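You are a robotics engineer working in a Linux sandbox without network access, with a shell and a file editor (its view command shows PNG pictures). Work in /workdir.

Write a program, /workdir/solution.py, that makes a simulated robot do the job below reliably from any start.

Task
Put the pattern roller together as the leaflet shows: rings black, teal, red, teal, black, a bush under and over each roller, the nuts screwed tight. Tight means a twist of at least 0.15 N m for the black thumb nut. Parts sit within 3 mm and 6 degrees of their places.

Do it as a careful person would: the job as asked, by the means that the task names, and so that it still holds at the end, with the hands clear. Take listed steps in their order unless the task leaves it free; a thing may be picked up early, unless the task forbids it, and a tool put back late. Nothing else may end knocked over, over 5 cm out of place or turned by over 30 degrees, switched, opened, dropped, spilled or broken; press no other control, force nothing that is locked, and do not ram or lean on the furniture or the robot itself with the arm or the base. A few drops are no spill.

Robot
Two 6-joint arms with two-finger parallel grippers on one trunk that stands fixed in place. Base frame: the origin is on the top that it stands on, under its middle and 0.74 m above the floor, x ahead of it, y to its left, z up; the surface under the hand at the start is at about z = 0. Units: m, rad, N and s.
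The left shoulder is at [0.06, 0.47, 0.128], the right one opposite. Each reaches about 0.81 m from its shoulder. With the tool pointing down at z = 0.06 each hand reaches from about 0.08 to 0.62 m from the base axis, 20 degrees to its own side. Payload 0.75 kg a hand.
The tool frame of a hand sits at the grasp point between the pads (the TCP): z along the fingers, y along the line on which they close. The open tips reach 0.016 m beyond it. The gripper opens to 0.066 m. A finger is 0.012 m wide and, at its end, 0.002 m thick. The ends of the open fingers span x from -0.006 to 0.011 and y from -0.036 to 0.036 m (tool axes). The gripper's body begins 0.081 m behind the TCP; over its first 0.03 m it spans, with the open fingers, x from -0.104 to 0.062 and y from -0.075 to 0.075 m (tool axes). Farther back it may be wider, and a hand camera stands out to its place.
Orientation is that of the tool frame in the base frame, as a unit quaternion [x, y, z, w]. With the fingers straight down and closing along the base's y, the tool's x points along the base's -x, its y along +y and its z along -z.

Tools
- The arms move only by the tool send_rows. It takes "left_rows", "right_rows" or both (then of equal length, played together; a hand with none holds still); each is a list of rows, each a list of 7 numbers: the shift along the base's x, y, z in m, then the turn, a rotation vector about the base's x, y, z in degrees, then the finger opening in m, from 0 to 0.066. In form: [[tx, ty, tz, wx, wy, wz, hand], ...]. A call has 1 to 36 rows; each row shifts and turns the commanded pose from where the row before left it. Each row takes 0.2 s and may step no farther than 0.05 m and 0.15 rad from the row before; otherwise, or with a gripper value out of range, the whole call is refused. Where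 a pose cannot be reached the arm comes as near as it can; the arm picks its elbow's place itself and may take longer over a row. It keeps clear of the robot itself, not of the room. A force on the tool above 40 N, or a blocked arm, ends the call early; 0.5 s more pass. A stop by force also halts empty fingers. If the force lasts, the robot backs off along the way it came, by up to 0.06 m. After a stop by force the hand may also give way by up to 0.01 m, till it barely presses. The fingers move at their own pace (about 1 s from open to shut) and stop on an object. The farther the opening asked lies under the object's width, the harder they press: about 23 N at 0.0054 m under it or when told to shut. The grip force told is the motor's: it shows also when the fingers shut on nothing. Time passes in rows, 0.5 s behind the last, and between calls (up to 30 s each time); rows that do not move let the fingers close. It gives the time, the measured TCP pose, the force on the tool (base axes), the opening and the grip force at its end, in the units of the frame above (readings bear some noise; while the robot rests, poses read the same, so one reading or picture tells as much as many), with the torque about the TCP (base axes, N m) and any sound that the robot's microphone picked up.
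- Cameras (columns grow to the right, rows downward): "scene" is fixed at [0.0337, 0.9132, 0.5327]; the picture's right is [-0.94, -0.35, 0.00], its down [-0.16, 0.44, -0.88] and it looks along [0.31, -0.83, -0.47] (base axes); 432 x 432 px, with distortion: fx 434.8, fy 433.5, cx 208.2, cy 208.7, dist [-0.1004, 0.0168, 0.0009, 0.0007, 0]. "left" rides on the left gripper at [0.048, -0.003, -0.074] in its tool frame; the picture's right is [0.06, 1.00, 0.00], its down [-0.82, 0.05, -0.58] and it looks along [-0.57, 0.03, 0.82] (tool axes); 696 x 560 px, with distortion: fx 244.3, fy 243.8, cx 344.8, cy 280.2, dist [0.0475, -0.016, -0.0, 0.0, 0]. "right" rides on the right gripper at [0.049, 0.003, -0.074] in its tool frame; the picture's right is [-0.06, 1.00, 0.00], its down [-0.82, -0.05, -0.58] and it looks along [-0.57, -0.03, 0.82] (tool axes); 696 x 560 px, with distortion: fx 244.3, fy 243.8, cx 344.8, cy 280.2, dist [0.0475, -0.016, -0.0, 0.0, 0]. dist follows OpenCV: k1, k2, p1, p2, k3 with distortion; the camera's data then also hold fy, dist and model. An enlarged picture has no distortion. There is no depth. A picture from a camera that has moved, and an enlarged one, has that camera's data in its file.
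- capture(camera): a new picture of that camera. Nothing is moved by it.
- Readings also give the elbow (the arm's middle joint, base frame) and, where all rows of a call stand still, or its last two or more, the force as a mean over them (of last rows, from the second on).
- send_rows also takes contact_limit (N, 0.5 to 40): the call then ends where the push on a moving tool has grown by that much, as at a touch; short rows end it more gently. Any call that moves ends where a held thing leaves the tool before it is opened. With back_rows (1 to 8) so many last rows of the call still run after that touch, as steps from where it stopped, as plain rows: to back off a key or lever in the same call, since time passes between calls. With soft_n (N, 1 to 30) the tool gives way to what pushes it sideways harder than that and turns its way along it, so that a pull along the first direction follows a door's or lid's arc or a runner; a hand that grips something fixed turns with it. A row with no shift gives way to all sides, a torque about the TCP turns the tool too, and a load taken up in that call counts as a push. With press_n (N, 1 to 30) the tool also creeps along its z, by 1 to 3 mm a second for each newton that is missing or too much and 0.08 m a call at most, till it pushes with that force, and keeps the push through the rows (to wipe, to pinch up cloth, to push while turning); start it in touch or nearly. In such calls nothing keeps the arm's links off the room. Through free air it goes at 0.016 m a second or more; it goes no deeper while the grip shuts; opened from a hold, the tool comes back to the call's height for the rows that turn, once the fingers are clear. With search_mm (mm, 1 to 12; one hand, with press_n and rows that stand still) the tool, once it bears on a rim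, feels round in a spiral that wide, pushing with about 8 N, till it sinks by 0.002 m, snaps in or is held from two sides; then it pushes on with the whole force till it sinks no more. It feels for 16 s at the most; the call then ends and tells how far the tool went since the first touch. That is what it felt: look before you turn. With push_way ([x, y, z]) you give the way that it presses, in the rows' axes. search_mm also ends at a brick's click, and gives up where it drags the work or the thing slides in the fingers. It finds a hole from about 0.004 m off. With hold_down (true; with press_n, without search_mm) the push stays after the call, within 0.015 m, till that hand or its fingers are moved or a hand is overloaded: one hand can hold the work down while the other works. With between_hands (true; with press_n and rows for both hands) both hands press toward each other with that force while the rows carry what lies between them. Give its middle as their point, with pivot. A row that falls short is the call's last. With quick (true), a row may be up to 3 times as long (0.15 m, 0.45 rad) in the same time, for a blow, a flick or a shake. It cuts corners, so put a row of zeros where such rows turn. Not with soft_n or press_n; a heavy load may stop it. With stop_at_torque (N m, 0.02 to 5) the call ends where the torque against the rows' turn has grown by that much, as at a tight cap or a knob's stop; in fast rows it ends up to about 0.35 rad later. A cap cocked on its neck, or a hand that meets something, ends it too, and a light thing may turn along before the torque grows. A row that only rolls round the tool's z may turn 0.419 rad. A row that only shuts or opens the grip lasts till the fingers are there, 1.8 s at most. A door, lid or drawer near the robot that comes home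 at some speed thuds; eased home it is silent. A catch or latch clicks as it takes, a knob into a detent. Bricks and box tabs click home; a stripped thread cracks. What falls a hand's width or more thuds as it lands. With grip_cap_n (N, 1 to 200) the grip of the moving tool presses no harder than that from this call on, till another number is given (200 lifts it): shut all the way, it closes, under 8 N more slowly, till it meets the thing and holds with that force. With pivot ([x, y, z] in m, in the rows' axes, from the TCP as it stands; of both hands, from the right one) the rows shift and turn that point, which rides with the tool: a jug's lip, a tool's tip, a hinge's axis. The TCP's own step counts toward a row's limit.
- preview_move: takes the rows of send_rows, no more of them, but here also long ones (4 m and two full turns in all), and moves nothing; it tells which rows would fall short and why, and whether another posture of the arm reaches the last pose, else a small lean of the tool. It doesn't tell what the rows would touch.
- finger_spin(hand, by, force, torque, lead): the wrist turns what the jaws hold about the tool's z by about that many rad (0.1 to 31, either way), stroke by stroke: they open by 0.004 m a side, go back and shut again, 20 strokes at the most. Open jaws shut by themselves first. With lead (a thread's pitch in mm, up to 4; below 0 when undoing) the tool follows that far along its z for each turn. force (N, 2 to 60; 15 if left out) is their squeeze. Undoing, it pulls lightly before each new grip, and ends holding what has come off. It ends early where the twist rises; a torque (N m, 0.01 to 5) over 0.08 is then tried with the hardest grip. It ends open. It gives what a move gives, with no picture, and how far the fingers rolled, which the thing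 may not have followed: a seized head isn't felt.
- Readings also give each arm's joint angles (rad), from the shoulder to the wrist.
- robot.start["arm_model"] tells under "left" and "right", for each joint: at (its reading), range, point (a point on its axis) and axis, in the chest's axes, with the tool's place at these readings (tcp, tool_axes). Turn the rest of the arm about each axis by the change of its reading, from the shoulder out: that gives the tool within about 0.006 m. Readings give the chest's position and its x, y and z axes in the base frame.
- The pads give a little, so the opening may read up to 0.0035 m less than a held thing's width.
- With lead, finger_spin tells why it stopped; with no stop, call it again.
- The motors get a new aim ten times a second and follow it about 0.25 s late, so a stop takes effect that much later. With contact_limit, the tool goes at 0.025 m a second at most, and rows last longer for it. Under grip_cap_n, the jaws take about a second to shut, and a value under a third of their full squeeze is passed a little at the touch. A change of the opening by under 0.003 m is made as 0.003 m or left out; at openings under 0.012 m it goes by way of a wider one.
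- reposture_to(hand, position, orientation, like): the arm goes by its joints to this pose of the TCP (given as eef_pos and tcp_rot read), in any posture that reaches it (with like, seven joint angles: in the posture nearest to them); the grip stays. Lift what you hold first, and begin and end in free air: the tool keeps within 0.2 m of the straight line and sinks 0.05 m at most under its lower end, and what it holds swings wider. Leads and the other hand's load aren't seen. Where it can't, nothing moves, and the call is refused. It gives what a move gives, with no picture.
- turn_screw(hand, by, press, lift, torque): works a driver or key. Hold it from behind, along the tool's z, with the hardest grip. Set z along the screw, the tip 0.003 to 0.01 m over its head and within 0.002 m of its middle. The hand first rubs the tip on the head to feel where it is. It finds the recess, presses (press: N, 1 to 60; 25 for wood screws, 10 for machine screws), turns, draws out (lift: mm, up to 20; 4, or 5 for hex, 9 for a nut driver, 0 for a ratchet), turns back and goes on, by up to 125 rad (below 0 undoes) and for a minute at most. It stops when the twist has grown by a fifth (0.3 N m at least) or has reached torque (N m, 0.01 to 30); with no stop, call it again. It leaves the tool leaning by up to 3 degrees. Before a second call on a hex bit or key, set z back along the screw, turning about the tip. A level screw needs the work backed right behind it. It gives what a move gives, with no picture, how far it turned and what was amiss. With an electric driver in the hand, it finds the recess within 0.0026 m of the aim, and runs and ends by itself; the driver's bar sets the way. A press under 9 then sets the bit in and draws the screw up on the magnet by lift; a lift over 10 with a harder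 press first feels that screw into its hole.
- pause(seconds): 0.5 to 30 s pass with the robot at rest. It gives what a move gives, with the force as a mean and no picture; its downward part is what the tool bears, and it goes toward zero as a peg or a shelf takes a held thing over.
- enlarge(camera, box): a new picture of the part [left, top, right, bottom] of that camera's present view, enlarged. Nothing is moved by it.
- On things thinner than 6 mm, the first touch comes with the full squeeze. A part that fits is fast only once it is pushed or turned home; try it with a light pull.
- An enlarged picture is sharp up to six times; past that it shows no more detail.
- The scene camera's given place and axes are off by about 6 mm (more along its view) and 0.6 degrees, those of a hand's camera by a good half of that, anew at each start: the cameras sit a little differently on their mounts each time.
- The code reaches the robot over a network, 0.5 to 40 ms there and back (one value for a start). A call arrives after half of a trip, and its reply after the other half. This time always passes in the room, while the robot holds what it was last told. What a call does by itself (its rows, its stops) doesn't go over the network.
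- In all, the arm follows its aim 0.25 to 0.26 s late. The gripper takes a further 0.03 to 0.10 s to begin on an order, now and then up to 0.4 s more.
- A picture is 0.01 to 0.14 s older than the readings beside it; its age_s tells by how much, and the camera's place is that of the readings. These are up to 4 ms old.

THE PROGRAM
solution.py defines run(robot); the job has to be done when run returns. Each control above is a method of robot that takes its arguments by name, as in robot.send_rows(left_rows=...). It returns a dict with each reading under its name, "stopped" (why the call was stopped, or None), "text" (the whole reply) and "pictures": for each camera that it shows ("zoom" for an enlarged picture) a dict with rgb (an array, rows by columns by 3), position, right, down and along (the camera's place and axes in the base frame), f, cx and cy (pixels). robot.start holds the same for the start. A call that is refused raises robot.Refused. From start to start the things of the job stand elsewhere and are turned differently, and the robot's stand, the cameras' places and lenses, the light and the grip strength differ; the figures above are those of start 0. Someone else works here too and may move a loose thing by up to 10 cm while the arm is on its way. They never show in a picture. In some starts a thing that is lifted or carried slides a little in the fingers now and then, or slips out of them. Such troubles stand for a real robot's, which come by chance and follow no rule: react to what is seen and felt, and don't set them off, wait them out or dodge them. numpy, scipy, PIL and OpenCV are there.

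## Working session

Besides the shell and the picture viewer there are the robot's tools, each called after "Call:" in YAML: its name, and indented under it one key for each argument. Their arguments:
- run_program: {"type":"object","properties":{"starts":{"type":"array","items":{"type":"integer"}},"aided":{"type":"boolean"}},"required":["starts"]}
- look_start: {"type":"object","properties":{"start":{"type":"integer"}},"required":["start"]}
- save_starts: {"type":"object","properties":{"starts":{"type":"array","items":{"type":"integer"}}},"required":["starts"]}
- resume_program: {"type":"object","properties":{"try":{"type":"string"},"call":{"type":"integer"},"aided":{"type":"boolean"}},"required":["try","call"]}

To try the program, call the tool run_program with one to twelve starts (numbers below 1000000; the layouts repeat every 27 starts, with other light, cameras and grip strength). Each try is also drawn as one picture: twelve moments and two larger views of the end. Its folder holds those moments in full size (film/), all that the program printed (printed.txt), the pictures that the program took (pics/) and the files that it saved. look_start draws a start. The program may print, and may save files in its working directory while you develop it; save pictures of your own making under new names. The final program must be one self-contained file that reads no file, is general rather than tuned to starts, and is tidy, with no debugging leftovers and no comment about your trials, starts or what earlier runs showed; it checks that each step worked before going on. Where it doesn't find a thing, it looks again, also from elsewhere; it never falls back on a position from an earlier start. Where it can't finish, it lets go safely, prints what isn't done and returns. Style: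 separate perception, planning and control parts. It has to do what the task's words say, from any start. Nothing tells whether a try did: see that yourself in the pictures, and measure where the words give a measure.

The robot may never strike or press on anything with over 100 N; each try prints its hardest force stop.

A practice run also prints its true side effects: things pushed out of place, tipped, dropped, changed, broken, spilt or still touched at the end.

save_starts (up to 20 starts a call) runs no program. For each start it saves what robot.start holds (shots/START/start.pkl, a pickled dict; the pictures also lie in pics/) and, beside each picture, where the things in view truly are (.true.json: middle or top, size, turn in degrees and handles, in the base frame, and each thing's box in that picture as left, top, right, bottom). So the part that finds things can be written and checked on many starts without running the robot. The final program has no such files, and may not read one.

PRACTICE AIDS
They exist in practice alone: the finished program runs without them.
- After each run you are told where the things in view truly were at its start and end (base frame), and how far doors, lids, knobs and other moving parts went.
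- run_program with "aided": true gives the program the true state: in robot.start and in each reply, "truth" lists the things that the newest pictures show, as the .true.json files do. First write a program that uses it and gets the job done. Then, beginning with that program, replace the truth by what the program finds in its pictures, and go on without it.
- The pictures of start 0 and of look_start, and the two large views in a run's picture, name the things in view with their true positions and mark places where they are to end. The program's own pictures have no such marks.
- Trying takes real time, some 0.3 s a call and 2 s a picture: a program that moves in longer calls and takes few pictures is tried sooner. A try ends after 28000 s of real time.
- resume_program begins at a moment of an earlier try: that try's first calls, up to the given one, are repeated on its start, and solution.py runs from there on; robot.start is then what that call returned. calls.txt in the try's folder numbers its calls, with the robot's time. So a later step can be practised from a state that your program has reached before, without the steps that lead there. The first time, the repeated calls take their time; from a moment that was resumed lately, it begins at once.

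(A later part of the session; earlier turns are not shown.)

View /workdir/pics/m.png

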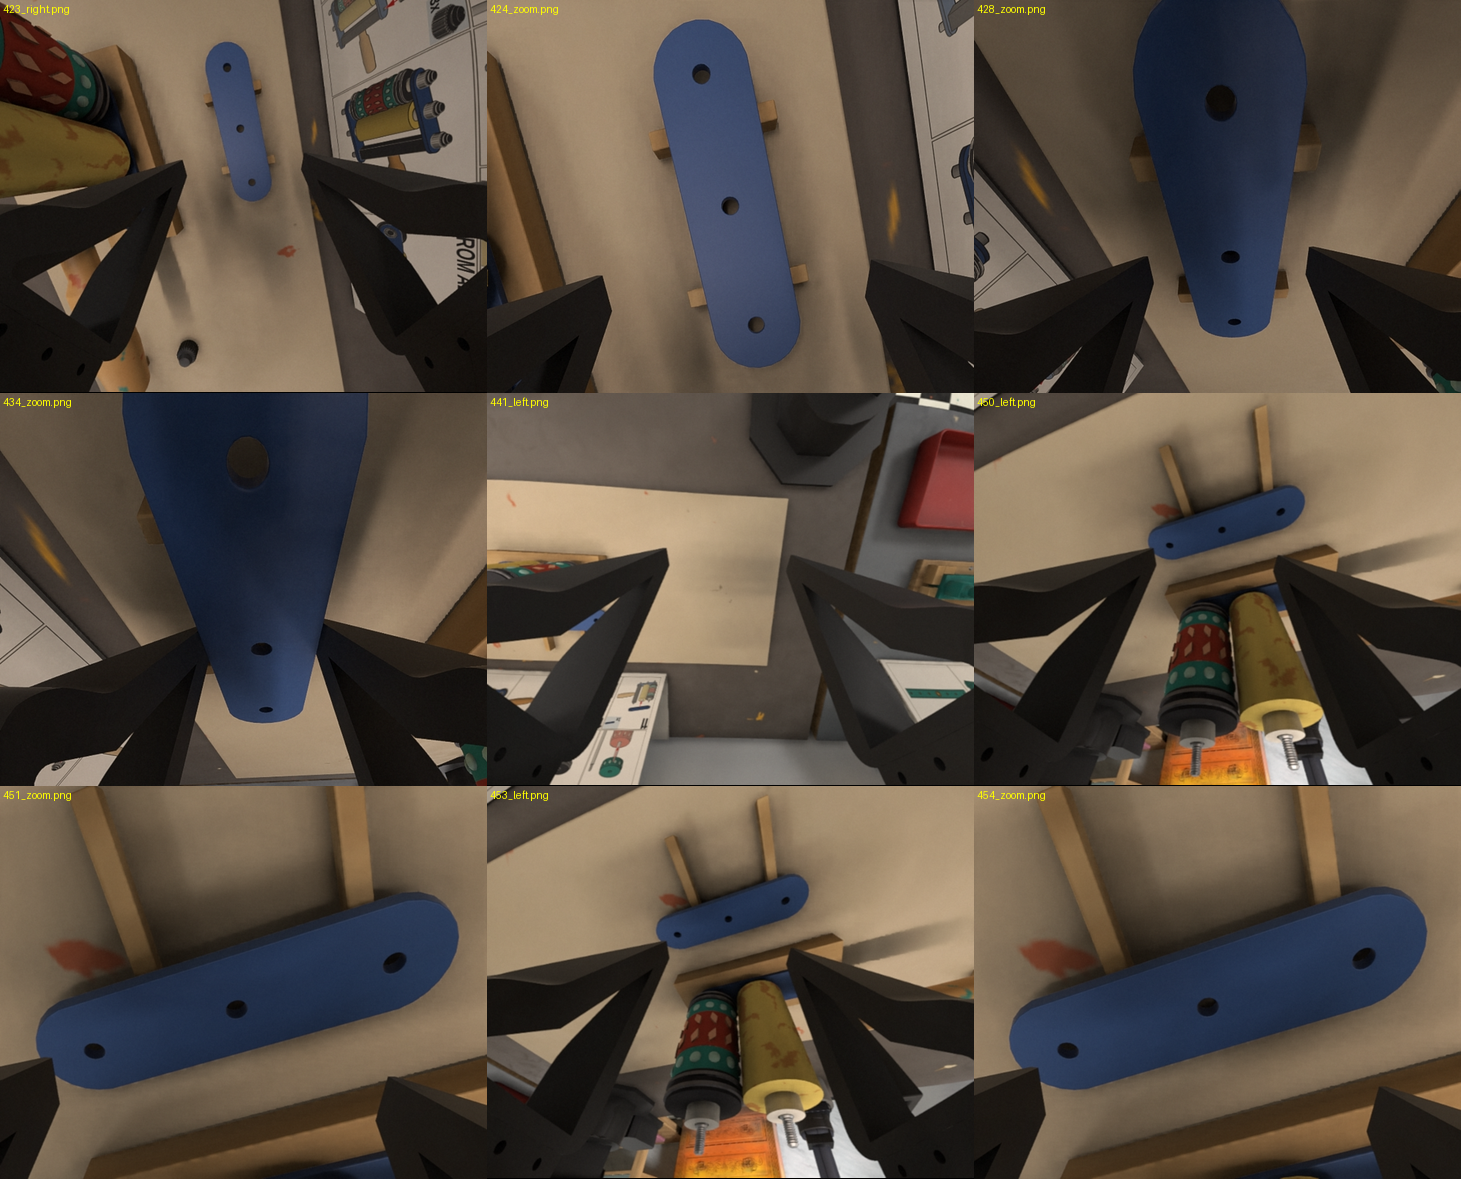

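```bash
cd /workdir && cat src/25_shapes.py
```

```text
# ======================================================================================
# Perception: what the things look like
# ======================================================================================
# The world frame has its origin on the table under the cage's middle rod, with y toward the end rod.
# A shape lists its edges as an eye sees them, a sample every so many pixels (spacing). The edges of a
# pale one may vanish in a burnt-out picture. A part is looked at with pixels no smaller than finest.

PITCH = 53.25 * MM
BOARD_TOP, JIG_TOP, CAGE_FLOOR, SHOULDER, PLATE_TOP, TIP = 14 * MM, 36 * MM, 41 * MM, 156 * MM, 161 * MM, 168 * MM
END_ROD, MIDDLE_ROD, POST = PITCH, 0.0, -PITCH
BOARD = Box((-0.145, -0.44, -0.1), (0.185, 0.40, BOARD_TOP))
JIG = Box((-0.036, -0.09, BOARD_TOP), (0.036, 0.09, JIG_TOP))
SQUARE_POST = Box((-5.65 * MM, POST - 5.65 * MM, CAGE_FLOOR), (5.65 * MM, POST + 5.65 * MM, SHOULDER))
RODS = [Cylinder(4 * MM, CAGE_FLOOR, SHOULDER, 0, y) for y in (END_ROD, MIDDLE_ROD)]
STUDS = [Cylinder(3 * MM, SHOULDER, TIP, 0, y) for y in (END_ROD, MIDDLE_ROD, POST)]
POSTS = [SQUARE_POST, *RODS, *STUDS]
HANDLE_PEG = Box((-0.072, -0.2635, BOARD_TOP), (-0.058, -0.2495, 0.055))
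FIXTURES = [JIG, Box((-0.02, -0.073, JIG_TOP), (0.02, 0.073, CAGE_FLOOR)), HANDLE_PEG,
            *[Box((0.096, y - 5 * MM, 0), (0.153, y + 5 * MM, 0.026)) for y in (-0.0345, 0.0345)]]
FLOORS = [Box((-0.6, -1.5, -0.5), (0.5, 1.5, 0)), BOARD]
LEAFLET = Placed(Box((0, -0.235, 0), (0.3, 0.215, 0.32)), pose((0.2, 0, 0), about_y(29.5 * DEG)))
SURROUNDINGS = [Box((0.39, -1.5, 0), (0.9, 1.5, 1)), Box((0.21, -0.235, 0), (0.5, 0.215, 0.02)), LEAFLET,
                Box((-0.025, -0.56, 0), (0.065, -0.506, 0.03)), Box((-0.3, -1.2, 0), (0.4, -0.56, 0.1)),
                Box((-0.3, 0.58, 0), (0.4, 1.2, 0.1))]
PLATE_STORE = np.array([0.125, 0, 28.5 * MM])
WORK_AREA = Box((-0.26, -0.54, -1), (0.3, 0.54, 1))


def slab_outline(eye, z0, z1, cue, step):
    """Outline of a side plate that lies between two levels."""
    near, far = (z1, z0) if eye[2] > (z0 + z1) / 2 else (z0, z1)
    rows = stadium(PITCH, 19.8 * MM, near, cue, step)
    rows[((eye - rows[:, :3]) * rows[:, 6:9]).sum(1) > 0, 2] = far
    return rows


def stud_edges(eye, y, foot, step):
    """Edges of the part of a stud that stands out above a level."""
    bearing, half = facing(eye, 0, y, 3 * MM)
    return np.vstack([limbs(eye, 2.9 * MM, foot + 1 * MM, TIP - 1 * MM, ANY, step, 0, y), arc(np.array([0, y, TIP]), 2 * MM, ANY, step),
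                      arc(np.array([0, y, TIP - 1 * MM]), 2.9 * MM, ANY, step, bearing + half, 2 * math.pi - 2 * half)])


class Bench:
    """The board with the jig and the cage in it."""

    spacing, contrast, pale = 7, 0.1, True
    solids = [JIG, SQUARE_POST, *RODS]

    def __init__(self, board=True, cage=True):
        self.board, self.cage = board, cage

    def edges(self, eye, step):
        rows = [slab_outline(eye, JIG_TOP + 1 * MM, CAGE_FLOOR, BLUE, 0.7 * step)]
        if self.board:
            corners = [BOARD.centre + BOARD.half * (x, y, 1) for x, y in ((-1, -1), (1, -1), (1, 1), (-1, 1))]
            rows += [line(corners[i - 1], corners[i], out, LIGHT, 1.5 * step) for i, out in enumerate((-EX, -EY, EX, EY))]
        if self.cage:
            rows += [box_edges(eye, JIG, YELLOW, step, None), box_edges(eye, SQUARE_POST, ANY, step, None)]
            rows += [limbs(eye, 4 * MM, CAGE_FLOOR, SHOULDER, ANY, step, 0, y) for y in (END_ROD, MIDDLE_ROD)]
        return np.vstack(rows)


class Cage:
    """The cage seen from near by, with its studs."""

    spacing, contrast, pale = 7, 0.1, True
    solids = [SQUARE_POST, *RODS, *[Cylinder(2.8 * MM, SHOULDER, TIP - 1 * MM, 0, y) for y in (END_ROD, MIDDLE_ROD, POST)]]

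    def edges(self, eye, step):
        rows = [slab_outline(eye, JIG_TOP + 1 * MM, CAGE_FLOOR, BLUE, 1.5 * step), box_edges(eye, SQUARE_POST, ANY, 2 * step, None)]
        rows += [limbs(eye, 4 * MM, CAGE_FLOOR, SHOULDER - 1 * MM, ANY, 2 * step, 0, y) for y in (END_ROD, MIDDLE_ROD)]
        return np.vstack(rows + [stud_edges(eye, y, SHOULDER, step / 2) for y in (END_ROD, MIDDLE_ROD, POST)])


class CageTop:
    """The side plate on the cage, with nuts at these places and these studs bare."""

    spacing, contrast, pale = 2.5, 0.1, False

    def __init__(self, nuts, studs):
        self.nuts, self.studs = nuts, studs
        self.solids = [Placed(Cylinder(11 * MM, -10 * MM, 1 * MM), pose(place)) for place in nuts]

    def edges(self, eye, step):
        rows = [slab_outline(eye, SHOULDER, PLATE_TOP, BLUE, step)] + [stud_edges(eye, y, PLATE_TOP, step / 2) for y in self.studs]
        return np.vstack(rows + [NUT.edges(eye - place, step) + np.r_[place, np.zeros(9)] for place in self.nuts])


class Fingers:
    """The two fingers in the tool frame. Their corners are given as x, y beyond the pad, z in mm."""

    spacing, contrast, pale, solids = 5, 0.15, False, []
    TIP_NEAR, TIP_FAR, TIP_OUT = (8.15, -0.1, 16), (-1.74, -0.1, 16), (8.15, 1.6, 16)
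    ROOT_FAR, ROOT_OUT = (-20.7, 5.17, -35), (16.1, 19.7, -25)
    BLADE = [TIP_NEAR, TIP_FAR, TIP_OUT, ROOT_OUT, ROOT_FAR, (-28, 7, -55), (16, 7, -45)]
    BASE = [ROOT_OUT, (19, 31, -36), (27, 33, -46), (28, 42, -66), (28, 7, -66), (-28, 7, -55), (-28, 7, -78), (-28, 42, -78)]

    def __init__(self, opening):
        self.opening = opening

    def corners(self, corners, side):
        return (np.array(corners) * MM + EY * self.opening / 2) * (1, side, 1)

    def edges(self, eye, step):
        rows = []
        for side in (-1, 1):
            near, far, out, root_far, root_out = self.corners(
                [self.TIP_NEAR, self.TIP_FAR, self.TIP_OUT, self.ROOT_FAR, self.ROOT_OUT], side)
            rows += [line(0.9 * near + 0.1 * far, 0.9 * far + 0.1 * near, -side * EY, DARK, 1 * MM),
                     line(0.97 * far + 0.03 * root_far, root_far, -side * EY, DARK, 1.8 * MM),
                     line(0.95 * out + 0.05 * root_out, root_out, EX, DARK, 1.5 * MM)]
        return np.vstack(rows)

    def mask(self, view, tool):
        """Marks what the hand hides in a picture of its own camera."""
        rail = np.array([(x, y, z) for x in (-0.03, 0.033) for y in (-0.078, 0.078) for z in (-0.080, -0.11)])
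        bodies = [self.corners(body, side) for body in (self.BLADE, self.BASE) for side in (-1, 1)]
        for corners in bodies + [rail]:
            mix = np.linspace(0, 1, 9)[:, None, None, None]
            X = apply(tool, (mix * corners[:, None] + (1 - mix) * corners[None]).reshape(-1, 3))
            X = X[(X - view.eye) @ view.T[:3, 2] > 4 * MM]
            if len(X) > 2:
                outline = cv2.convexHull(np.clip(view.project(X), -4000, 4000).astype(np.int32))
                cv2.fillConvexPoly(view.free, outline, 0)
        view.free = cv2.erode(view.free, np.ones((3 + 2 * int(view.focal[0] / 160),) * 2, np.uint8))


class Round:
    """A cylindrical part with a bore along z. Like every part, it has its origin in the middle of the bore."""

    spacing, contrast, finest, bore, reversible = 4, 0.1, 0.17 * MM, 4.5 * MM, True

    def __init__(self, name, radius, height, cue, relief=0.0):
        self.name, self.cue, self.pale = name, cue, cue is WHITE
        self.radius, self.height, self.relief = radius * MM, height * MM, relief * MM
        self.width = 2 * (self.radius + self.relief)
        self.solids = [Cylinder(self.radius, -self.height / 2, self.height / 2)]
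        self.hull = [Cylinder(self.width / 2, -self.height / 2, self.height / 2)]
        self.corners = revolved([(self.width / 2, -self.height / 2), (self.width / 2, self.height / 2)])

    def edges(self, eye, step):
        bearing, half = facing(eye, 0, 0, self.radius)
        rows = [] if self.relief else [limbs(eye, self.radius, -self.height / 2, self.height / 2, self.cue, step)]
        for way in (-1, 1):
            face = way * self.height / 2 * EZ
            if eye[2] * way > self.height / 2:
                rows += [arc(face, self.radius, self.cue, step, bearing + half, 2 * math.pi - 2 * half),
                         arc(face, self.radius, ANY, step, bearing - half, 2 * half), arc(face, self.bore, ANY, step / 2)]
            elif half > 0.05:
                rows.append(arc(face, self.radius, self.cue, step * (3 if self.relief else 1), bearing - half, 2 * half))
                rows[-1][:, 8] = way
        return np.vstack(rows or [np.zeros((0, 12))])


class Ribbed(Round):
    """A ring with two ribs round it."""

    RIB = (1.7 * MM, 4.65 * MM)

    def __init__(self, *arguments, **options):
        super().__init__(*arguments, **options)
        profile = [(self.radius, self.height / 2), (self.width / 2, self.RIB[1])]
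        self.outline = revolved([(radius, way * z) for radius, z in profile for way in (-1, 1)], 72)

    def edges(self, eye, step):
        way, (bearing, half) = math.copysign(1, eye[2]), facing(eye, 0, 0, self.radius)
        rows = [silhouette(eye, self.outline, ANY, step)]
        if abs(eye[2]) > self.height:
            face = way * self.height / 2 * EZ
            rows += [arc(face, self.bore, ANY, step / 2), arc(face, self.radius, self.cue, step, bearing + half, 2 * math.pi - 2 * half)]
            rows += [arc(way * z * EZ, radius, cue, 2 * step, bearing - 0.7 * half, 1.4 * half)
                     for z, radius, cue in ((self.RIB[1], self.radius, DARK), (self.RIB[0], self.width / 2, LIGHT)) if half > 0.05]
        return np.vstack(rows)


class Squeezed:
    """A rubber ring between the fingers: thinner along a direction by a share, and thicker across it."""

    pale, solids = False, []

    def __init__(self, shape, direction, share):
        self.shape, self.spacing, self.contrast = shape, shape.spacing, shape.contrast
        self.warp = (1 + share / 2) * np.eye(3) - 1.5 * share * np.outer(direction, direction)

    def edges(self, eye, step):
        rows = self.shape.edges(np.linalg.solve(self.warp, eye), step)
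        rows[:, :3] = rows[:, :3] @ self.warp
        return rows


class Nut:
    """A knurled base with a blind bore, under a conical cap."""

    name, cue, spacing, contrast, pale, finest, reversible = "thumb nut", DARK, 3, 0.1, False, 0.33 * MM, False
    height, width, bore = 20 * MM, 24.4 * MM, 3.25 * MM
    BASE = revolved(np.array([(10, -10), (11.7, -8.8), (11.7, 1.1), (10, 2.2), (6.8, 3.2)]) * MM)
    CAP = revolved(np.array([(6.8, 3.2), (8.5, 4.8), (6.4, 8.1), (0.1, 10)]) * MM)
    corners = np.vstack([BASE, CAP])
    solids, hull = [], [Cylinder(12.2 * MM, -10 * MM, 2 * MM), Cylinder(8.5 * MM, 2 * MM, 10 * MM)]

    def __init__(self, outline=DARK):
        self.outline = outline

    def edges(self, eye, step):
        aside = unit(cross(EZ, eye)) * (11.7 + min(0.5, norm(unit(eye)[:2]))) * MM
        ridges = [side * aside + z * EZ for side in (-1, 1) for z in (-8.8 * MM, 1.1 * MM)]
        base, cap = silhouette(eye, np.vstack([self.BASE, ridges]), self.outline, step), silhouette(eye, self.CAP, self.outline, step)
        rows = [outside(base, cap), outside(cap, base)]
        if step < 1.3 * MM and unit(eye)[2] > 0.6:
            bearing = math.atan2(eye[1], eye[0])
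            rows += [arc(z * MM * EZ, radius * MM, ANY, step, bearing - 1, 2) for radius, z in ((8.5, 4.8), (6.4, 8.1))]
        if eye[2] < -self.height:
            rows.append(arc(-self.height / 2 * EZ, self.bore, ANY, step / 2))
        return np.vstack(rows)


class Handle:
    """A square sleeve with a wooden grip along -y."""

    name, cue, spacing, contrast, pale, finest, reversible = "handle", DARK, 5, 0.1, False, 0.25 * MM, True
    height, width, bore = 115 * MM, 24 * MM, 6.85 * MM
    SLEEVE = Box(np.array([-11.65, -11.65, -57.2]) * MM, np.array([11.65, 11.65, 57.2]) * MM)
    ALONG_GRIP = pose(R=turn(EX * math.pi / 2))
    GRIP = apply(ALONG_GRIP, revolved(np.array([(9, 30), (12.3, 38), (13.2, 60), (14.1, 85), (13.6, 110), (12.1, 130), (9, 134)]) * MM))
    solids = [SLEEVE, Placed(Cylinder(12 * MM, 38 * MM, 130 * MM), ALONG_GRIP), Placed(Cylinder(8.8 * MM, 0, 38 * MM), ALONG_GRIP)]
    hull = [SLEEVE, Placed(Cylinder(14 * MM, 34 * MM, 134 * MM), ALONG_GRIP), solids[2]]
    corners = np.vstack([SLEEVE.surface(1), GRIP])

    def edges(self, eye, step):
        rows = [box_edges(eye, self.SLEEVE, DARK, step, None), silhouette(eye, self.GRIP, YELLOW, step)]
        rows[1] = rows[1][rows[1][:, 1] < -33 * MM]
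        if abs(eye[2]) > self.height / 2:
            rows.append(square(self.bore, math.copysign(self.SLEEVE.half[2], eye[2]), DARK, step))
        return np.vstack(rows)


class SidePlate:
    """A flat bar along y, with a hole for each stud."""

    name, cue, spacing, contrast, pale, finest, reversible = "side plate", BLUE, 5, 0.1, False, 0.2 * MM, True
    height, width, bore = 5 * MM, 39.6 * MM, 3.7 * MM
    solids = hull = [Box((-width / 2, -PITCH, -height / 2), (width / 2, PITCH, height / 2)),
                     Cylinder(width / 2, -height / 2, height / 2, 0, PITCH), Cylinder(width / 2, -height / 2, height / 2, 0, -PITCH)]
    corners = np.vstack([solid.surface(5 * MM) for solid in hull[1:]])

    def edges(self, eye, step):
        face = math.copysign(self.height / 2, eye[2])
        holes = [arc(np.array([0, y, face]), self.bore, ANY, step / 2) for y in (-PITCH, 0, PITCH)]
        return np.vstack([slab_outline(eye, -self.height / 2, self.height / 2, BLUE, step), *holes])


BUSH, FOAM = Round("white bush", 11, 9, WHITE), Round("foam roller", 24.4, 96, YELLOW)
BLACK_RING = Ribbed("black ring", 25.7, 13, DARK, relief=1.35)
TEAL_RING, RED_RING = Round("teal ring", 26, 17, TEAL, relief=1.3), Round("red ring", 26, 36, RED, relief=1.3)
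RINGS = (BLACK_RING, TEAL_RING, RED_RING)
NUT, NUT_ON_TABLE, HANDLE, PLATE = Nut(), Nut(outline=ANY), Handle(), SidePlate()
KIT = {FOAM: 1, RED_RING: 1, TEAL_RING: 2, PLATE: 1, HANDLE: 1, BLACK_RING: 2, BUSH: 4, NUT: 3}
```

```bash
cd /workdir && cat src/40_plan.py; cat dev/lab.py dev/main_stub.py
```

```text
# ======================================================================================
# Planning: free space and ways through it
# ======================================================================================

WIDE_OPEN = 0.066
DOWN = np.diag([-1.0, 1.0, -1.0])
FAR = 30 * MM


def tool_axes(yaw, pitch=0.0):
    """The tool pointing down, tipped away from its camera by pitch and turned about the vertical by yaw."""
    return about_z(yaw) @ about_y(-pitch) @ DOWN


class Cluster:
    """Small spheres that stand for a piece of the hand or its load, in the tool frame."""

    def __init__(self, centres, radius):
        self.centres, self.radius = np.asarray(centres), radius
        self.hub = (self.centres.min(0) + self.centres.max(0)) / 2
        self.reach = np.linalg.norm(self.centres - self.hub, axis=1).max() + radius


def block(low, high, radius=9 * MM):
    inner = Box(np.multiply(low, MM) + 0.7 * radius, np.multiply(high, MM) - 0.7 * radius)
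    return Cluster(inner.surface(1.9 * radius), radius)


GRIPPER_BODY = [block((-30, -78, -112), (35, -26, -78)), block((-30, -26, -112), (35, 26, -78)),
                block((-30, 26, -112), (35, 78, -78)), block((30, -15, -102), (66, 15, -64)),
                block((-107, -37, -162), (-30, 37, -90)), Cluster([(0, 0, -0.13), (0, 0, -0.165), (0, 0, -0.2)], 0.048)]
# Cross sections of a finger in mm: z, then x from and to, then y beyond the pad from and to.
FINGER_SECTIONS = np.array([(-78, -28, 28, 7, 42), (-55, -28, 28, 7, 36), (-38, -22, 21, 5, 31),
                            (-25, -17, 16.1, 4, 19.7), (16, -2.5, 8.5, 0, 2)])


@functools.lru_cache(maxsize=64)
def finger_clusters(opening):
    clusters = []
    for levels, radius in (((16, 12, 8, 4, 0, -5), 0.0), ((-10, -16, -22, -29, -36), 1 * MM), ((-44, -53, -62, -72), 2 * MM)):
        points = []
        for z in levels:
            x0, x1, y0, y1 = (np.interp(z, FINGER_SECTIONS[:, 0], column) for column in FINGER_SECTIONS.T[1:])
            across, out = np.linspace(x0, x1, 3 + int((x1 - x0) / 12)), np.linspace(y0, y1, 2 + int((y1 - y0) / 9))
            points += [(x, y, z) for x in across for y in out if x in (x0, x1) or y in (y0, y1)]
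        points = np.array(points) * MM + EY * opening / 2
        clusters += [Cluster(points * (1, side, 1), radius) for side in (-1, 1)]
    return clusters


def load_clusters(shape, held):
    return [Cluster(apply(held, solid.surface(7 * MM)), 0.0) for solid in shape.hull]


def clearance(tools, clusters, solids):
    """The least distance between the clusters and the solids at each tool pose, up to FAR."""
    tools = np.asarray(tools).reshape(-1, 4, 4)
    R, p = tools[:, :3, :3].transpose(0, 2, 1), tools[:, None, :3, 3]
    hubs, reaches = np.array([c.hub for c in clusters]) @ R + p, np.array([c.reach for c in clusters])
    room = np.full(len(tools), FAR)
    for solid in solids:
        near = solid.distance(hubs) - reaches < room[:, None]
        for k in np.flatnonzero(near.any(0)):
            at = np.flatnonzero(near[:, k])
            distance = solid.distance(clusters[k].centres @ R[at] + p[at]).min(1) - clusters[k].radius
            room[at] = np.minimum(room[at], distance)
    return room


def trunk_solids(model):
    """The robot's trunk and, last, the foot of this arm."""
    foot, trunk = apply(model.base, model.chain.shoulder)[:2], model.base[:2, 3]
    return [Cylinder(0.06, 0, 0.06, *trunk), Cylinder(0.04, 0, 1, *trunk), Cylinder(0.075, 0, 0.18, *foot), Cylinder(0.115, 0, 0.02, *foot)]


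def arm_solids(model, q):
    shoulder, elbow, wrist, tool = model.links(q)
    return [rod_between(shoulder, elbow, 0.05), rod_between(elbow, wrist, 0.045), *trunk_solids(model)[2:],
            Placed(Box((-0.11, -0.08, -0.22), (0.07, 0.08, -0.06)), tool), Placed(Box((-0.03, -0.075, -0.06), (0.03, 0.075, 0.016)), tool)]


class Space:
    """The room that one arm has among these solids, with its fingers so far open and this load."""

    TRAVEL_ROOM = 16 * MM

    def __init__(self, model, solids, opening, load=()):
        self.model, self.opening = model, opening
        self.solids = [*solids, *SURROUNDINGS, *trunk_solids(model)]
        self.clusters = [*finger_clusters(round(opening, 3)), *GRIPPER_BODY, *load]
        self.barred = Cylinder(0.126, 0, 0.092, *model.chain.shoulder[:2])

    def room(self, postures, floors=True):
        """The clearance of the hand, its load and the forearm in each posture; none where the robot bars it, round its foot."""
        links = [self.model.links(q) for q in postures]
        room = clearance([link[3] for link in links], self.clusters, self.solids + (FLOORS if floors else []))
        share = np.linspace(0.3, 1, 7)[:, None]
        forearms = np.array([elbow + share * (wrist - elbow) for _, elbow, wrist, _ in links])
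        if forearms[..., 2].min() < 0.25 or forearms[..., 0].max() > 0.2:
            for solid in self.solids[:-2]:
                room = np.minimum(room, solid.distance(forearms).min(1) - 0.04)
        for k, (q, link) in enumerate(zip(postures, links)):
            if norm(link[3][:3, 3] - link[0]) < 0.3 and clearance(self.model.chain.forward(q), self.clusters, [self.barred])[0] < 0:
                room[k] = min(room[k], 0.0)
        return room

    def headroom(self, postures):
        """How far the fingertips stay above the board and the table; the rest of the hand has to stay 5 mm higher."""
        tools = [self.model.tool(q) for q in postures]
        return np.minimum(clearance(tools, self.clusters[:2], FLOORS), clearance(tools, self.clusters[2:], FLOORS) - 5 * MM)

    def is_clear(self, stops, end_room):
        """Whether a way keeps its distance; near its ends it needs little more room than they have."""
        for step in (0.05, 0.009):
            postures = way_through(stops, step)
            need = np.full(len(postures), self.TRAVEL_ROOM)
            for end, room in zip((stops[0], stops[-1]), end_room):
                need = np.minimum(need, [room - 1.5 * MM + 0.12 * stride(q, end) for q in postures])
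            if (self.room(postures) < need).any():
                return False
        return True

    def route(self, start, goal):
        """Postures to stop by on a clear way from start to goal."""
        end_room = self.room([start, goal])
        if self.is_clear([start, goal], end_room):
            return [goal]
        chance, trials = np.random.default_rng(0), []
        for lift in itertools.product((0, 0.04, 0.08, 0.14, 0.22), repeat=2):
            trials.append([self.raised(q, height) for q, height in zip((start, goal), lift) if height])
            middle = (start + goal) / 2
            trials.append([self.raised(q, height) for q, height in zip((start, middle, goal), (lift[0], max(lift) + 0.06, lift[1])) if height])
        trials.sort(key=lambda vias: sum(map(stride, [start, *vias], [*vias, goal])))
        for _ in range(120):
            trials.append([self.raised(start + (goal - start) * share + chance.normal(size=6) * (0.1, 0.1, 0.15, 0.1, 0.2, 0.3),
                                       chance.uniform(0.03, 0.25)) for share in chance.uniform((0, 0.6), (0.4, 1))])
        for vias in trials:
            if vias and all(self.model.ease(q) > 0 for q in vias) and self.is_clear([start, *vias, goal], end_room):
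                return [*vias, goal]
        raise Trouble("there is no clear way")

    def raised(self, q, height):
        """A posture with the hand higher up; where the arm is too short for that, it swings up."""
        T = self.model.tool(q)
        for share in (1, 0.6, 0.3):
            lifted = self.model.solve(shifted(T, share * height * EZ))
            if lifted is not None and np.abs(lifted - q).max() < 1.5:
                q, height = lifted, (1 - share) * height
                break
        radius = max(norm((T[:3, 3] - self.model.links(q)[0])[:2]), 0.25)
        return q - np.array([0, height / radius, 0, 0, 0, 0])


def stride(a, b):
    """Roughly how far the hand's outermost parts move between two postures."""
    return norm((a - b) * (0.55, 0.5, 0.42, 0.22, 0.24, 0.13))


def way_through(stops, step):
    """Postures along straight lines in joint space, about this far apart at the hand."""
    postures = []
    for a, b in zip(stops, stops[1:]):
        count = 1 + int(stride(a, b) / step)
        postures += [a + (b - a) * (i + 1) / count for i in range(count)]
    return postures


def viewpoint(space, now, points, screens, distance, earlier=(), pitches=(-25, 0, 25)):
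    """A posture near the present one from which the camera sees these points, from a direction unlike the earlier."""
    target, options = points.mean(0), []
    for yaw, pitch, back in itertools.product(range(-180, 180, 20), pitches, (0, 0.04, 0.09, 0.15)):
        R = tool_axes(yaw * DEG, pitch * DEG)
        T = pose(target - R @ (0.15 * back, 0, distance + back), R)
        q = space.model.solve(T)
        if q is not None:
            eye = apply(T, space.model.mount[:3, 3])
            likeness = sum(max(0.0, 0.75 - angle(eye - target, other - target)) for other in earlier)
            cost = 0.5 * stride(q, now) + 4 * back + 1.5 * likeness + 0.4 * max(0.0, 0.2 - space.model.ease(q))
            options.append((cost + 0.3 * max(0.0, angle(eye - target, EZ) - 0.6), q, eye))
    options.sort(key=lambda option: option[0])
    best = (math.inf, None)
    for first in range(0, len(options), 16):
        batch = options[first:first + 16]
        for (cost, q, eye), room in zip(batch, space.room([option[1] for option in batch])):
            if room > 18 * MM and cost < best[0]:
                best = min(best, (cost + 2 * hidden(eye, points, screens).mean(), q), key=lambda option: option[0])
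    if best[1] is None:
        raise Trouble("there is nowhere to look from")
    return best[1]


def well_seen(view, spots):
    sight = spots - view.eye
    steep = np.linalg.norm(sight[:, :2], axis=1) < -0.85 * sight[:, 2]
    return view.shows(view.project(spots), 30) & (sight @ view.T[:3, 2] > 0.15) & steep


def survey_posture(space, now, spots, wanted, screens, lens):
    """The posture from which the camera sees most of the wanted spots well, and which spots those are."""
    options = []
    for x, y, z, yaw, pitch in itertools.product((-0.15, -0.05, 0.06), np.arange(-0.42, 0.43, 0.12), (0.2, 0.25),
                                                 range(-180, 180, 45), (-20, 0)):
        T = pose((x, y, z), tool_axes(yaw * DEG, pitch * DEG))
        q = space.model.solve(T)
        if q is not None:
            lens.T = T @ space.model.mount
            seen = well_seen(lens, spots)
            options.append(((wanted * seen).sum() / (1 + 0.5 * stride(q, now)), q, lens.eye, seen))
    options.sort(key=lambda option: -option[0])
    best = (0, None, None)
    for gain, q, eye, seen in options:
        if gain <= best[0]:
            break
        if space.room([q])[0] > 25 * MM:
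            clear = seen & ~hidden(eye, spots, screens)
            best = max(best, (gain * (wanted * clear).sum() / (wanted * seen).sum(), q, clear), key=lambda option: option[0])
    return best[1:]
import sys,glob,time,pickle,json
for _f in sorted(glob.glob('/workdir/src/[0-6]*.py')): exec(compile(open(_f).read(),_f,'exec'))
from probe import Log
from PIL import Image
np.set_printoptions(precision=1,suppress=True,linewidth=170)
J=[None]; NPIC=[0]
def note(*a):
    f=lambda x: '%.2f'%x if isinstance(x,float) and abs(x)>=.1 else '%.3f'%x if isinstance(x,float) else str(x)
    print('%4.0f'%J[0].link.readings['time_s'] if J[0] else '','p%d'%NPIC[0],*map(f,a))
def draw(v,shape,T,img=None,screens=(),reach=3):
    img=(255*(v.rgb/255)**.7).astype(np.uint8) if img is None else img
    s=Sighting(v,shape,T,reach,screens)
    if len(s.points):
        m,w=s.match(T,2.0)
        for u,ww in zip(s.uv,w): cv2.circle(img,tuple(np.round(u*16).astype(int)),16,(0,255,0) if ww>0.3 else (255,0,255),-1,cv2.LINE_AA,4)
    return img
N=[0]
def show(tag,v,*things):
    img=None
    for sh,T in things: img=draw(v,sh,T,img)
    N[0]+=1; Image.fromarray(v.rgb if img is None else img).save(f'v{N[0]:03d}_{tag}.jpg',quality=92)
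FITS={}; VIEWS={}
_vo=Hand.view_of
def _view_of(s,pic):
    v=_vo(s,pic); v.pic=pic; v.n=NPIC[0]; return v
Hand.view_of=_view_of
_look=Hand.look
def _lk(s,*a,**k):
    NPIC[0]+=1; v=_look(s,*a,**k)
    VIEWS[v.n]=dict(side=s.side,q=v.q,T=v.T,mount=s.model.mount,opening=v.opening,doubt=s.model.doubt(v.q),load=s.load and (s.load.shape.name,s.load.T.copy())); return v
Hand.look=_lk
_fs=fit_shape
def fit_shape(views,shape,T,prior,reaches,screens=(),expected=None,pivot=None):
    f=_fs(views,shape,T,prior,reaches,screens,expected,pivot)
    v=views[0]
    if J[0] and hasattr(v,'n') and not isinstance(shape,Fingers) and reaches and reaches[-1]<=3:
        key=(getattr(shape,'name',type(shape).__name__),)+tuple(np.round(T[:3,3]/.04).astype(int)); d=FITS.setdefault(v.n,{})
        if key not in d or d[key][0]<f.score: d[key]=(f.score,f.count,inverse(v.T)@f.T,inverse(v.T)@T)
    return f
SHAPES={s.name:s for s in KIT}; SHAPES.update(Bench=Bench(),Cage=Cage())
def state(job):
    return dict(hands={h.side:{k:getattr(h,k) for k in('model','told_mount','aim','bias','aim_known','wish','heading','opening','held_width')}|dict(load=h.load and (h.load.shape.name,h.load.T.copy())) for h in job.hands},
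        loose=[(p.shape.name,p.T,p.merit) for p in job.scene.loose],mounted=[(p.shape.name,p.T,p.merit) for p in job.scene.mounted],parked=[h.side for h in job.parked],calls=len(job.link.robot.log)-1+BASE[0])
BASE=[0]
def restore(job,st):
    for h in job.hands:
        for k,v in st['hands'][h.side].items(): setattr(h,k,v)
        h.load=h.load and Part(SHAPES[h.load[0]],h.load[1])
    job.scene.loose=[Part(SHAPES[n],T,m) for n,T,m in st['loose']]; job.scene.mounted=[Part(SHAPES[n],T,m) for n,T,m in st['mounted']]
    job.parked={h for h in job.hands if h.side in st['parked']}; BASE[0]=st['calls']
_ds=Job.do_step
def _do_step(s,*step):
    k=[i for i,x in enumerate(STEPS) if x==step][0]; st=state(s); pickle.dump(st,open(f'state{k}.pkl','wb')); note('step',k,'call',st['calls'],'cpu %.0f'%time.process_time())
    return _ds(s,*step)
Job.do_step=_do_step
def mapped(job):
    for sh in KIT: print('  ',sh.name,' '.join('(%.0f,%.0f,%.0f t%.0f m%.2f)'%(*p.place*1e3,tilt_of(sh,p.T)/DEG,p.merit) for p in job.scene.loose if p.shape is sh))
def lab(f,resume=None):
    def run(robot):
        sys.stdout=open('out.txt','w',buffering=1); L=Log(robot)
        if resume:
            d=glob.glob(f'/workdir/runs/{resume[0]}')[0]; first=pickle.load(open(d+'/first.pkl','rb')); L.start={**first,**{k:v for k,v in robot.start.items() if k!='pictures'}}
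            L.start['pictures']=first['pictures']
        else: first=robot.start
        pickle.dump(first,open('first.pkl','wb'))
        job=J[0]=Job(L)
        if resume: restore(job,pickle.load(open(d+f'/state{resume[1]}.pkl','rb')))
        try: f(job)
        except Exception:
            import traceback; traceback.print_exc(file=sys.stdout)
        finally:
            note('end','cpu %.0f'%time.process_time()); L.save(); pickle.dump((VIEWS,FITS),open('views.pkl','wb')); pickle.dump(state(job),open('state_end.pkl','wb')); sys.stdout.close(); sys.stdout=sys.__stdout__
    return run
import sys; sys.path.insert(0,'/workdir/dev')
from lab import *
def main(job):
    job.get_bearings(); mapped(job)
    try: job.clear_round_cage(); job.do(STEPS); job.go_over_nuts()
    finally: job.withdraw()
run=lab(main)
```

```bash
cd /workdir && cat src/35_parts.py; grep -n "PAD" src/*.py | head
```

```text
# ======================================================================================
# Perception: where the parts are
# ======================================================================================

# The board's hue, and those of the parts beside it
WOOD_HUE = (0.12, -0.19)
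HUES = {DARK: (-0.07, 0.14), WHITE: (-0.06, 0.1), TEAL: (-0.84, 0.07), RED: (0.72, 0), YELLOW: (0.09, -0.49), BLUE: (-0.41, 0.56)}
PAD = np.array([3, 0, 11]) * MM


class Part:
    """A part as last seen. Its merit tells how well the pictures bore it out; tried lists the tool poses of failed grips."""

    def __init__(self, shape, T, merit=1.0):
        self.shape, self.T, self.merit, self.failures, self.tried = shape, T, merit, 0, []
        self.felt_on = False

    @property
    def place(self):
        return self.T[:3, 3]

    @property
    def solids(self):
        return [Placed(solid, self.T) for solid in self.shape.hull]

    @property
    def points(self):
        return apply(self.T, self.shape.corners[::5])


def tilt_of(shape, T):
    """How far a part is from standing the right way up."""
    tilt = angle(T[:3, 2], EZ)
    return min(tilt, math.pi - tilt) if shape.reversible else tilt


def ground(X):
    """The height of the board or the table under these points."""
    return np.where((np.abs(X[..., :2] - BOARD.centre[:2]) < BOARD.half[:2]).all(-1), BOARD_TOP, 0.0)


def resting(shape, place, R):
    """The pose of a part that rests at this place in this attitude."""
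    corners = shape.corners @ R.T
    return pose((*place[:2], (ground(corners + place) - corners[:, 2]).max()), R)


def leaning(bearing, tilt):
    return about_z(bearing) @ about_y(tilt * DEG)


def attitudes(shape, place, count):
    """The ways in which a part may rest at a place, with so many bearings for those that have one."""
    bearings = np.linspace(0, 2 * math.pi, count, endpoint=False)
    if shape is HANDLE:
        poses = (turn(17 * DEG * EX), about_y(math.pi / 2))
        return ([about_z(k * 20 * DEG) @ R for k in range(18) for R in poses]
                + [about_z(k * math.pi / 2) for k in range(4) if HANDLE_PEG.distance(place * (1, 1, 0.5)) < 0.02])
    if shape is PLATE:
        return [about_z(k * 15 * DEG) for k in range(12)]
    found = [np.eye(3)]
    beyond = np.abs(place[:2] - BOARD.centre[:2]) - BOARD.half[:2]
    if abs(beyond.max()) < shape.width / 2:
        outward = np.sign(place[:2] - BOARD.centre[:2]) * (beyond == beyond.max())
        found.append(leaning(math.atan2(outward[1], outward[0]), 25 if shape.width > 0.04 else 50))
    found += [leaning(bearing / 2, 90) for bearing in bearings[::2]] if shape.reversible else [
        leaning(bearing, tilt) for bearing in bearings for tilt in (90, 142)]
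    return found


def blobs(view, cue, size, fewest=40):
    """Pixels at the middle of patches that have about this width and height and stand out in a colour."""
    level = view.log @ np.float32(cue)
    least, most = 0.45 * min(size[0] * size[1], size[0] ** 2), 1.5 * size[0] * math.hypot(*size)
    found = []
    for threshold in np.arange(*np.percentile(level[view.free > 0], (2, 99.99)), 0.07):
        _, _, stats, middles = cv2.connectedComponentsWithStats((level > threshold).astype(np.uint8) & view.free, connectivity=4)
        middles, stats = middles[1:][stats[1:, 4] > fewest], stats[1:][stats[1:, 4] > fewest]
        if len(stats):
            X = view.on_level(middles, BOARD_TOP + min(size[1] / 2, 0.04))
            depth = (X - view.eye) @ view.T[:3, 2]
            scale = depth / view.focal[0] * np.sqrt(depth / np.linalg.norm(X - view.eye, axis=1))
            area, length = stats[:, 4] * scale ** 2, stats[:, 2:4].max(1) * scale
            fits = (least < area) & (area < most) & (length < 1.7 * math.hypot(*size)) & (WORK_AREA.distance(X) < 0)
            for uv, pixels in zip(middles[fits], stats[fits, 4]):
                same = next((group for group in found if norm(group[-1] - uv) < 0.25 * math.sqrt(pixels)), None)
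                found.append([uv]) if same is None else same.append(uv)
    return [np.median(group, axis=0) for group in found if len(group) > 1]


def candidates(view, shape):
    """Pixels that may show a part's middle. A nut on the table stands out by its tint; of a bush on a burnt-out board, only the bore shows."""
    found = blobs(view, shape.cue, (shape.width, 0.146 if shape is PLATE else shape.height))
    if shape is NUT:
        found += [uv for uv in blobs(view, SLATE, (NUT.width, NUT.height)) if all(norm(uv - other) > 3 for other in found)]
    board = board_colour(view)
    if shape.pale and board is not None and board.max() > BURNT:
        bores = blobs(view, DARK, (2 * shape.bore, 1.5 * shape.bore), 10)
        found += [view.project(view.on_level(uv, BOARD_TOP + shape.height) - shape.height / 2 * EZ) for uv in bores]
    return found


def board_colour(view):
    spots = [(x, y, 1) for x in np.linspace(-0.9, 0.9, 11) for y in np.linspace(-0.95, 0.95, 27)]
    uv = view.project(BOARD.centre + BOARD.half * spots)
    uv = uv[view.shows(uv)]
    return np.median(view.sample(uv[None])[0], axis=0) if len(uv) > 4 else None


def hue(colour):
    """Log red and log blue over log green."""
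    return colour[[0, 2]] - colour[1]


def has_hue(view, uv, shape):
    """Whether the patch round a pixel could have a part's hue."""
    board = board_colour(view)
    if board is None:
        return True
    reference, doubt = (WOOD_HUE, 0.22) if board.max() > BURNT else (hue(board), 0.12)
    radius = 0.33 * shape.width / view.pixel_size(view.on_level(uv, BOARD_TOP))
    seen = hue(np.median(view.sample(uv + revolved([(radius, 0)], 12)[None, :, :2])[0], axis=0)) - reference
    return norm(seen - HUES[shape.cue]) < min(norm(seen - other) for other in HUES.values()) + doubt


def reaches_within(view, place, doubt):
    """Search widths in pixels for a part that may be this far off."""
    blur = doubt / view.pixel_size(place)
    return [r for r in (40, 24, 13, 7) if r < 1.4 * blur] + [4, 3]


def fit_rims(views, shape, T, prior, reaches, screens=(), pivot=None):
    """Like fit_shape. Close up, one rim may be taken for another, so the part is also tried nearer and farther."""
    first = fit_shape(views, shape, T, prior, reaches, screens, pivot=pivot)
    if views[0].pixel_size(T[:3, 3]) > 0.5 * MM or first.score < 0.2:
        return first
    hub = first.T[:3, 3] if pivot is None else apply(first.T @ inverse(T), pivot)
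    sight = np.r_[hub - views[0].eye, 0, 0, 0]
    easiest = np.linalg.solve(first.information + prior, sight)
    easiest *= (sight @ sight) / (sight @ easiest)
    starts = [T] + [nudged(first.T, share * easiest, hub) for share in (-0.045, -0.022, 0.022, 0.045)]
    fits = [first] + [fit_shape(views, shape, start, prior, [5, 3], screens, T, pivot) for start in starts]
    return max(fits, key=lambda fit: fit.score - 8 * norm(fit.T[:3, 3] - T[:3, 3]))


def as_seen(shape, T):
    """How a part looks in this pose: where the light falls on it, a nut is no darker than the table."""
    return NUT_ON_TABLE if shape is NUT and T[2, 3] < BOARD_TOP + 6 * MM else shape


def fit_part(views, shape, T, doubt, screens, rise=None, tip=0.15):
    """Refines the pose of a part that may be off by doubt sideways, by rise in height and by tip in attitude."""
    prior = spread((doubt, doubt, rise or doubt), (tip, tip, 0.15))
    return fit_rims(views, as_seen(shape, T), T, prior, reaches_within(views[0], T[:3, 3], doubt), screens)


def fit_nearby(view, shape, T, screens):
    """The pose of a resting part that is expected at T. Other edges may draw the fit, so a poor one is begun from all round as well."""
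    fits = [fit_part([view], shape, T, 2.5 * MM, screens, 1 * MM, tip=0.02)]
    if fits[0].score < 0.7:
        fits += [fit_part([view], shape, shifted(T, way), 2 * MM, screens, 1 * MM, tip=0.02) for way in revolved([(3 * MM, 0)], 6)]
    return max(fits, key=lambda fit: worth(fit) - 20 * norm(fit.T[:3, 3] - T[:3, 3]))


def worth(fit):
    return fit.score * min(1.0, fit.count / 16)


def merit_of(fit):
    """Like worth, but low where the support is all on one side, as it is at a straight edge."""
    return (0.65 * fit.score + 0.45 * fit.weakest) * min(1.0, fit.count / 16)


def is_at_rest(shape, T, slack=5 * MM):
    """Whether a part in this pose would be borne by the table or the board, and clear of the leaflet."""
    corners = apply(T, shape.corners)
    room = min(floor.distance(corners).min() for floor in FLOORS)
    borne = corners[:, 2].min() < slack + 2 * MM or BOARD.distance(corners.mean(0) * (1, 1, 0)) < 3 * MM
    return borne and -slack < room < (18 * MM if shape is PLATE else slack + 2 * MM) and LEAFLET.distance(corners).min() > -2 * slack


def above_ground(shape, T, eye):
    """A pose moved up its sight line as far as the part seemed sunk into the board or the table."""
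    sunk = max(0.0, -min(floor.distance(apply(T, shape.corners)).min() for floor in FLOORS))
    return shifted(T, sunk * (eye - T[:3, 3]) / (eye - T[:3, 3])[2])


def placings(view, shape, uv, count):
    """The poses in which a resting part would have its middle at a pixel."""
    for R in attitudes(shape, view.on_level(uv, BOARD_TOP + shape.height / 2), count):
        for level in (BOARD_TOP, 0.0, PLATE_STORE[2] - PLATE.height / 2)[:2 + (shape is PLATE)]:
            T = pose(view.on_level(uv, level - (shape.corners @ R.T)[:, 2].min()), R)
            if is_at_rest(shape, T, 8 * MM) and (level <= BOARD_TOP or norm(T[:3, 3] - PLATE_STORE) < 0.04):
                yield T


def fit_any_attitude(view, shape, uv, screens, count, doubt):
    """The best fits of a resting part whose middle shows at a pixel."""
    prior = spread((doubt, doubt, 2 * MM), 0.15)
    rough = [(T, fit_shape([view], as_seen(shape, T), T, prior, reaches_within(view, T[:3, 3], doubt)[:2], screens))
             for T in placings(view, shape, uv, count)]
    rough.sort(key=lambda pair: -worth(pair[1]))
    fits = [fit_shape([view], as_seen(shape, T), fit.T, prior, [5, 3], screens, T) for T, fit in rough[:8]]
    return sorted((fit for fit in fits if is_at_rest(shape, fit.T)), key=lambda fit: -worth(fit))


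def likeliest_poses(views, shape, guesses, screens):
    """Fits of a resting part to the last view, from these guesses and from any attitude, scored by all the views."""
    *earlier, view = views
    fits = [fit_part([view], shape, T, 2 * MM if earlier else 4 * MM, screens) for T in guesses]
    if shape not in (HANDLE, PLATE):
        fits += fit_any_attitude(view, shape, view.project(fits[0].T[:3, 3]), screens, 12, 6 * MM)[:4]
    scored = []
    for fit in fits:
        if is_at_rest(shape, fit.T):
            scores = [fit.score] + [fit_part([other], shape, fit.T, 2 * MM, screens, tip=0.04).score for other in earlier]
            scored.append(fit._replace(score=float(np.mean(scores))))
    return sorted(scored, key=lambda fit: -worth(fit))


def fit_held(view, shape, held):
    """Refines the pose of a held part in the tool frame."""
    local = copy.copy(view)
    local.T, local.trust_cues = view.hand.model.mount, shape is not BUSH
    if shape in RINGS:
        shape = Squeezed(shape, held[1, :3], np.clip((1 - view.opening / shape.width) / 2, 0, 0.05))
    prior = spread((2 * MM, 0.7 * MM, 2 * MM), (0.06, 0.12, 0.06))
    return fit_rims([local], shape, held, prior, reaches_within(local, held[:3, 3], 4 * MM), pivot=PAD)


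def nut_offset(view, foot, stud, nuts):
    """How far the foot of a held nut is from its stud, by the side plate and the nuts that are on it already. Height is seen less well."""
    bare = [y for y in (END_ROD, MIDDLE_ROD, POST) if y != stud and all(abs(place[1] - y) > 0.01 for place in nuts)]
    tip = np.array([0, stud, TIP])
    fits = [fit_shape([view], CageTop(nuts, bare), pose(foot - tip - 0.7 * MM * EZ), spread(3 * MM, 0.01), reaches, view.screens, pivot=foot)
            for reaches in ([13, 7, 4, 3], [5, 4, 3])]
    score, offset = max(((fit.score, norm((foot - apply(fit.T, tip)) * (1, 1, 0.4))) for fit in fits), key=lambda pair: pair[0] - 15 * pair[1])
    note("offset", round(score, 2), offset / MM, [(round(fit.score, 2), (foot - apply(fit.T, tip)) / MM) for fit in fits])
    return offset if score > 0.3 else math.inf


class Scene:
    """The map of the parts: the loose ones, and those that are on the cage."""

    TRUSTED, BEYOND_DOUBT = 0.44, 0.5

    def __init__(self):
        self.loose, self.mounted = [], []

    def solids(self, without=None):
        return FIXTURES + POSTS + [solid for part in self.loose + self.mounted if part is not without for solid in part.solids]

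    def screens(self, view=None, without=None, bench=True):
        """What may hide a thing from a camera."""
        parts = [part for part in self.loose + self.mounted if part is not without and part.merit > 0]
        fixed = [LEAFLET, *((JIG, *POSTS) if bench else ())]
        return [*fixed, *(solid for part in parts for solid in part.solids), *(view.screens if view else ())]

    def trusted(self, shape):
        return sorted((part for part in self.loose if part.shape is shape and part.merit >= self.TRUSTED), key=lambda part: -part.merit)

    def lacking(self, shape, held=()):
        return KIT[shape] - len(self.trusted(shape)) - sum(part.shape is shape for part in [*self.mounted, *held])

    def review(self, view):
        """Stops trusting the parts that a view should show well and doesn't. A nut on the table is too faint to be judged so."""
        for part in [part for part in self.loose if as_seen(part.shape, part.T) is not NUT_ON_TABLE]:
            if part.merit > 0 and norm(part.place - view.eye) < 0.3 and view.shows(view.project(part.points), 10).mean() > 0.9:
                screens = self.screens(view, part)
                if hidden(view.eye, part.points, screens).mean() < 0.1:
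                    if fit_part([view], part.shape, part.T, 5 * MM, screens).score < 0.3:
                        part.merit = 0.0

    def discover(self, shape, views, others=(), held=()):
        """Adds the parts of a shape that are lacking, or may have been moved, where they show in these views and the others."""
        found = []
        for view in views:
            screens = self.screens(view)
            for uv in candidates(view, shape):
                place = view.on_level(uv, BOARD_TOP + min(shape.height / 2, 0.02))
                known = any(part.merit > 0.7 and norm(view.project(part.place) - uv) * view.pixel_size(place) < shape.width / 2 for part in found)
                if not known and norm(place - view.eye) < 0.5 and not hidden(view.eye, place[None], screens)[0] and has_hue(view, uv, shape):
                    fits = fit_any_attitude(view, shape, uv, screens, 4, 9 * MM if shape in (FOAM, HANDLE, PLATE) else 4 * MM)
                    readings = [self.confirm(Part(shape, fit.T), view, [*views, *others]) for fit in fits[:4] if merit_of(fit) > 0.36]
                    found += sorted(readings, key=lambda part: part.merit)[-1:]
        for part in sorted(found, key=lambda part: -part.merit):
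            moved = part.merit >= self.BEYOND_DOUBT and any(norm(part.place - other.place) < 0.125 for other in self.trusted(shape))
            if (moved or (part.merit >= self.TRUSTED and self.lacking(shape, held) > 0)) and not any(
                    solid.distance(part.place) < 0.2 * shape.width for solid in self.screens(views[0]) + FIXTURES * (shape in (NUT, BUSH))):
                self.loose.append(part)

    def confirm(self, part, source, views):
        """Fits a part to the view that it was found in and the nearest others that should show it, and sets its merit."""
        views = [view for view in views if view is not source and norm(part.place - view.eye) < 0.5
                 and view.shows(view.project(part.points)).mean() > 0.8 and hidden(view.eye, part.points, self.screens(view)).mean() < 0.3]
        views = [source] + sorted(views, key=lambda view: view.pixel_size(part.place))[:3]
        fit = fit_part(views, part.shape, part.T, 5 * MM, self.screens(), 3 * MM, 0.1)
        part.T, part.merit = fit.T, merit_of(fit) * is_at_rest(part.shape, fit.T, 8 * MM) * (1.0 if len(views) > 1 else 0.8)
        return part

    def tidy(self, held=()):
        """Forgets the lost parts of the kinds that are all found again."""
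        self.loose = [part for part in self.loose if part.merit > 0 or self.lacking(part.shape, held) > 0]
src/35_parts.py:10:PAD = np.array([3, 0, 11]) * MM
src/35_parts.py:230:    return fit_rims([local], shape, held, prior, reaches_within(local, held[:3, 3], 4 * MM), pivot=PAD)
src/45_grasp.py:30:def hold_at(anchor, R, width, cost, pad=PAD):
src/45_grasp.py:55:SPINNING_HOLD = hold_at(-3 * MM * EZ, DOWN, NUT.width, 0.0, PAD * (0, 1, 1))
src/60_job.py:185:        hand.settle(shifted(T, -pick.back * T[:3, 2]), 1 * MM, T[:3, 2], PAD)
```

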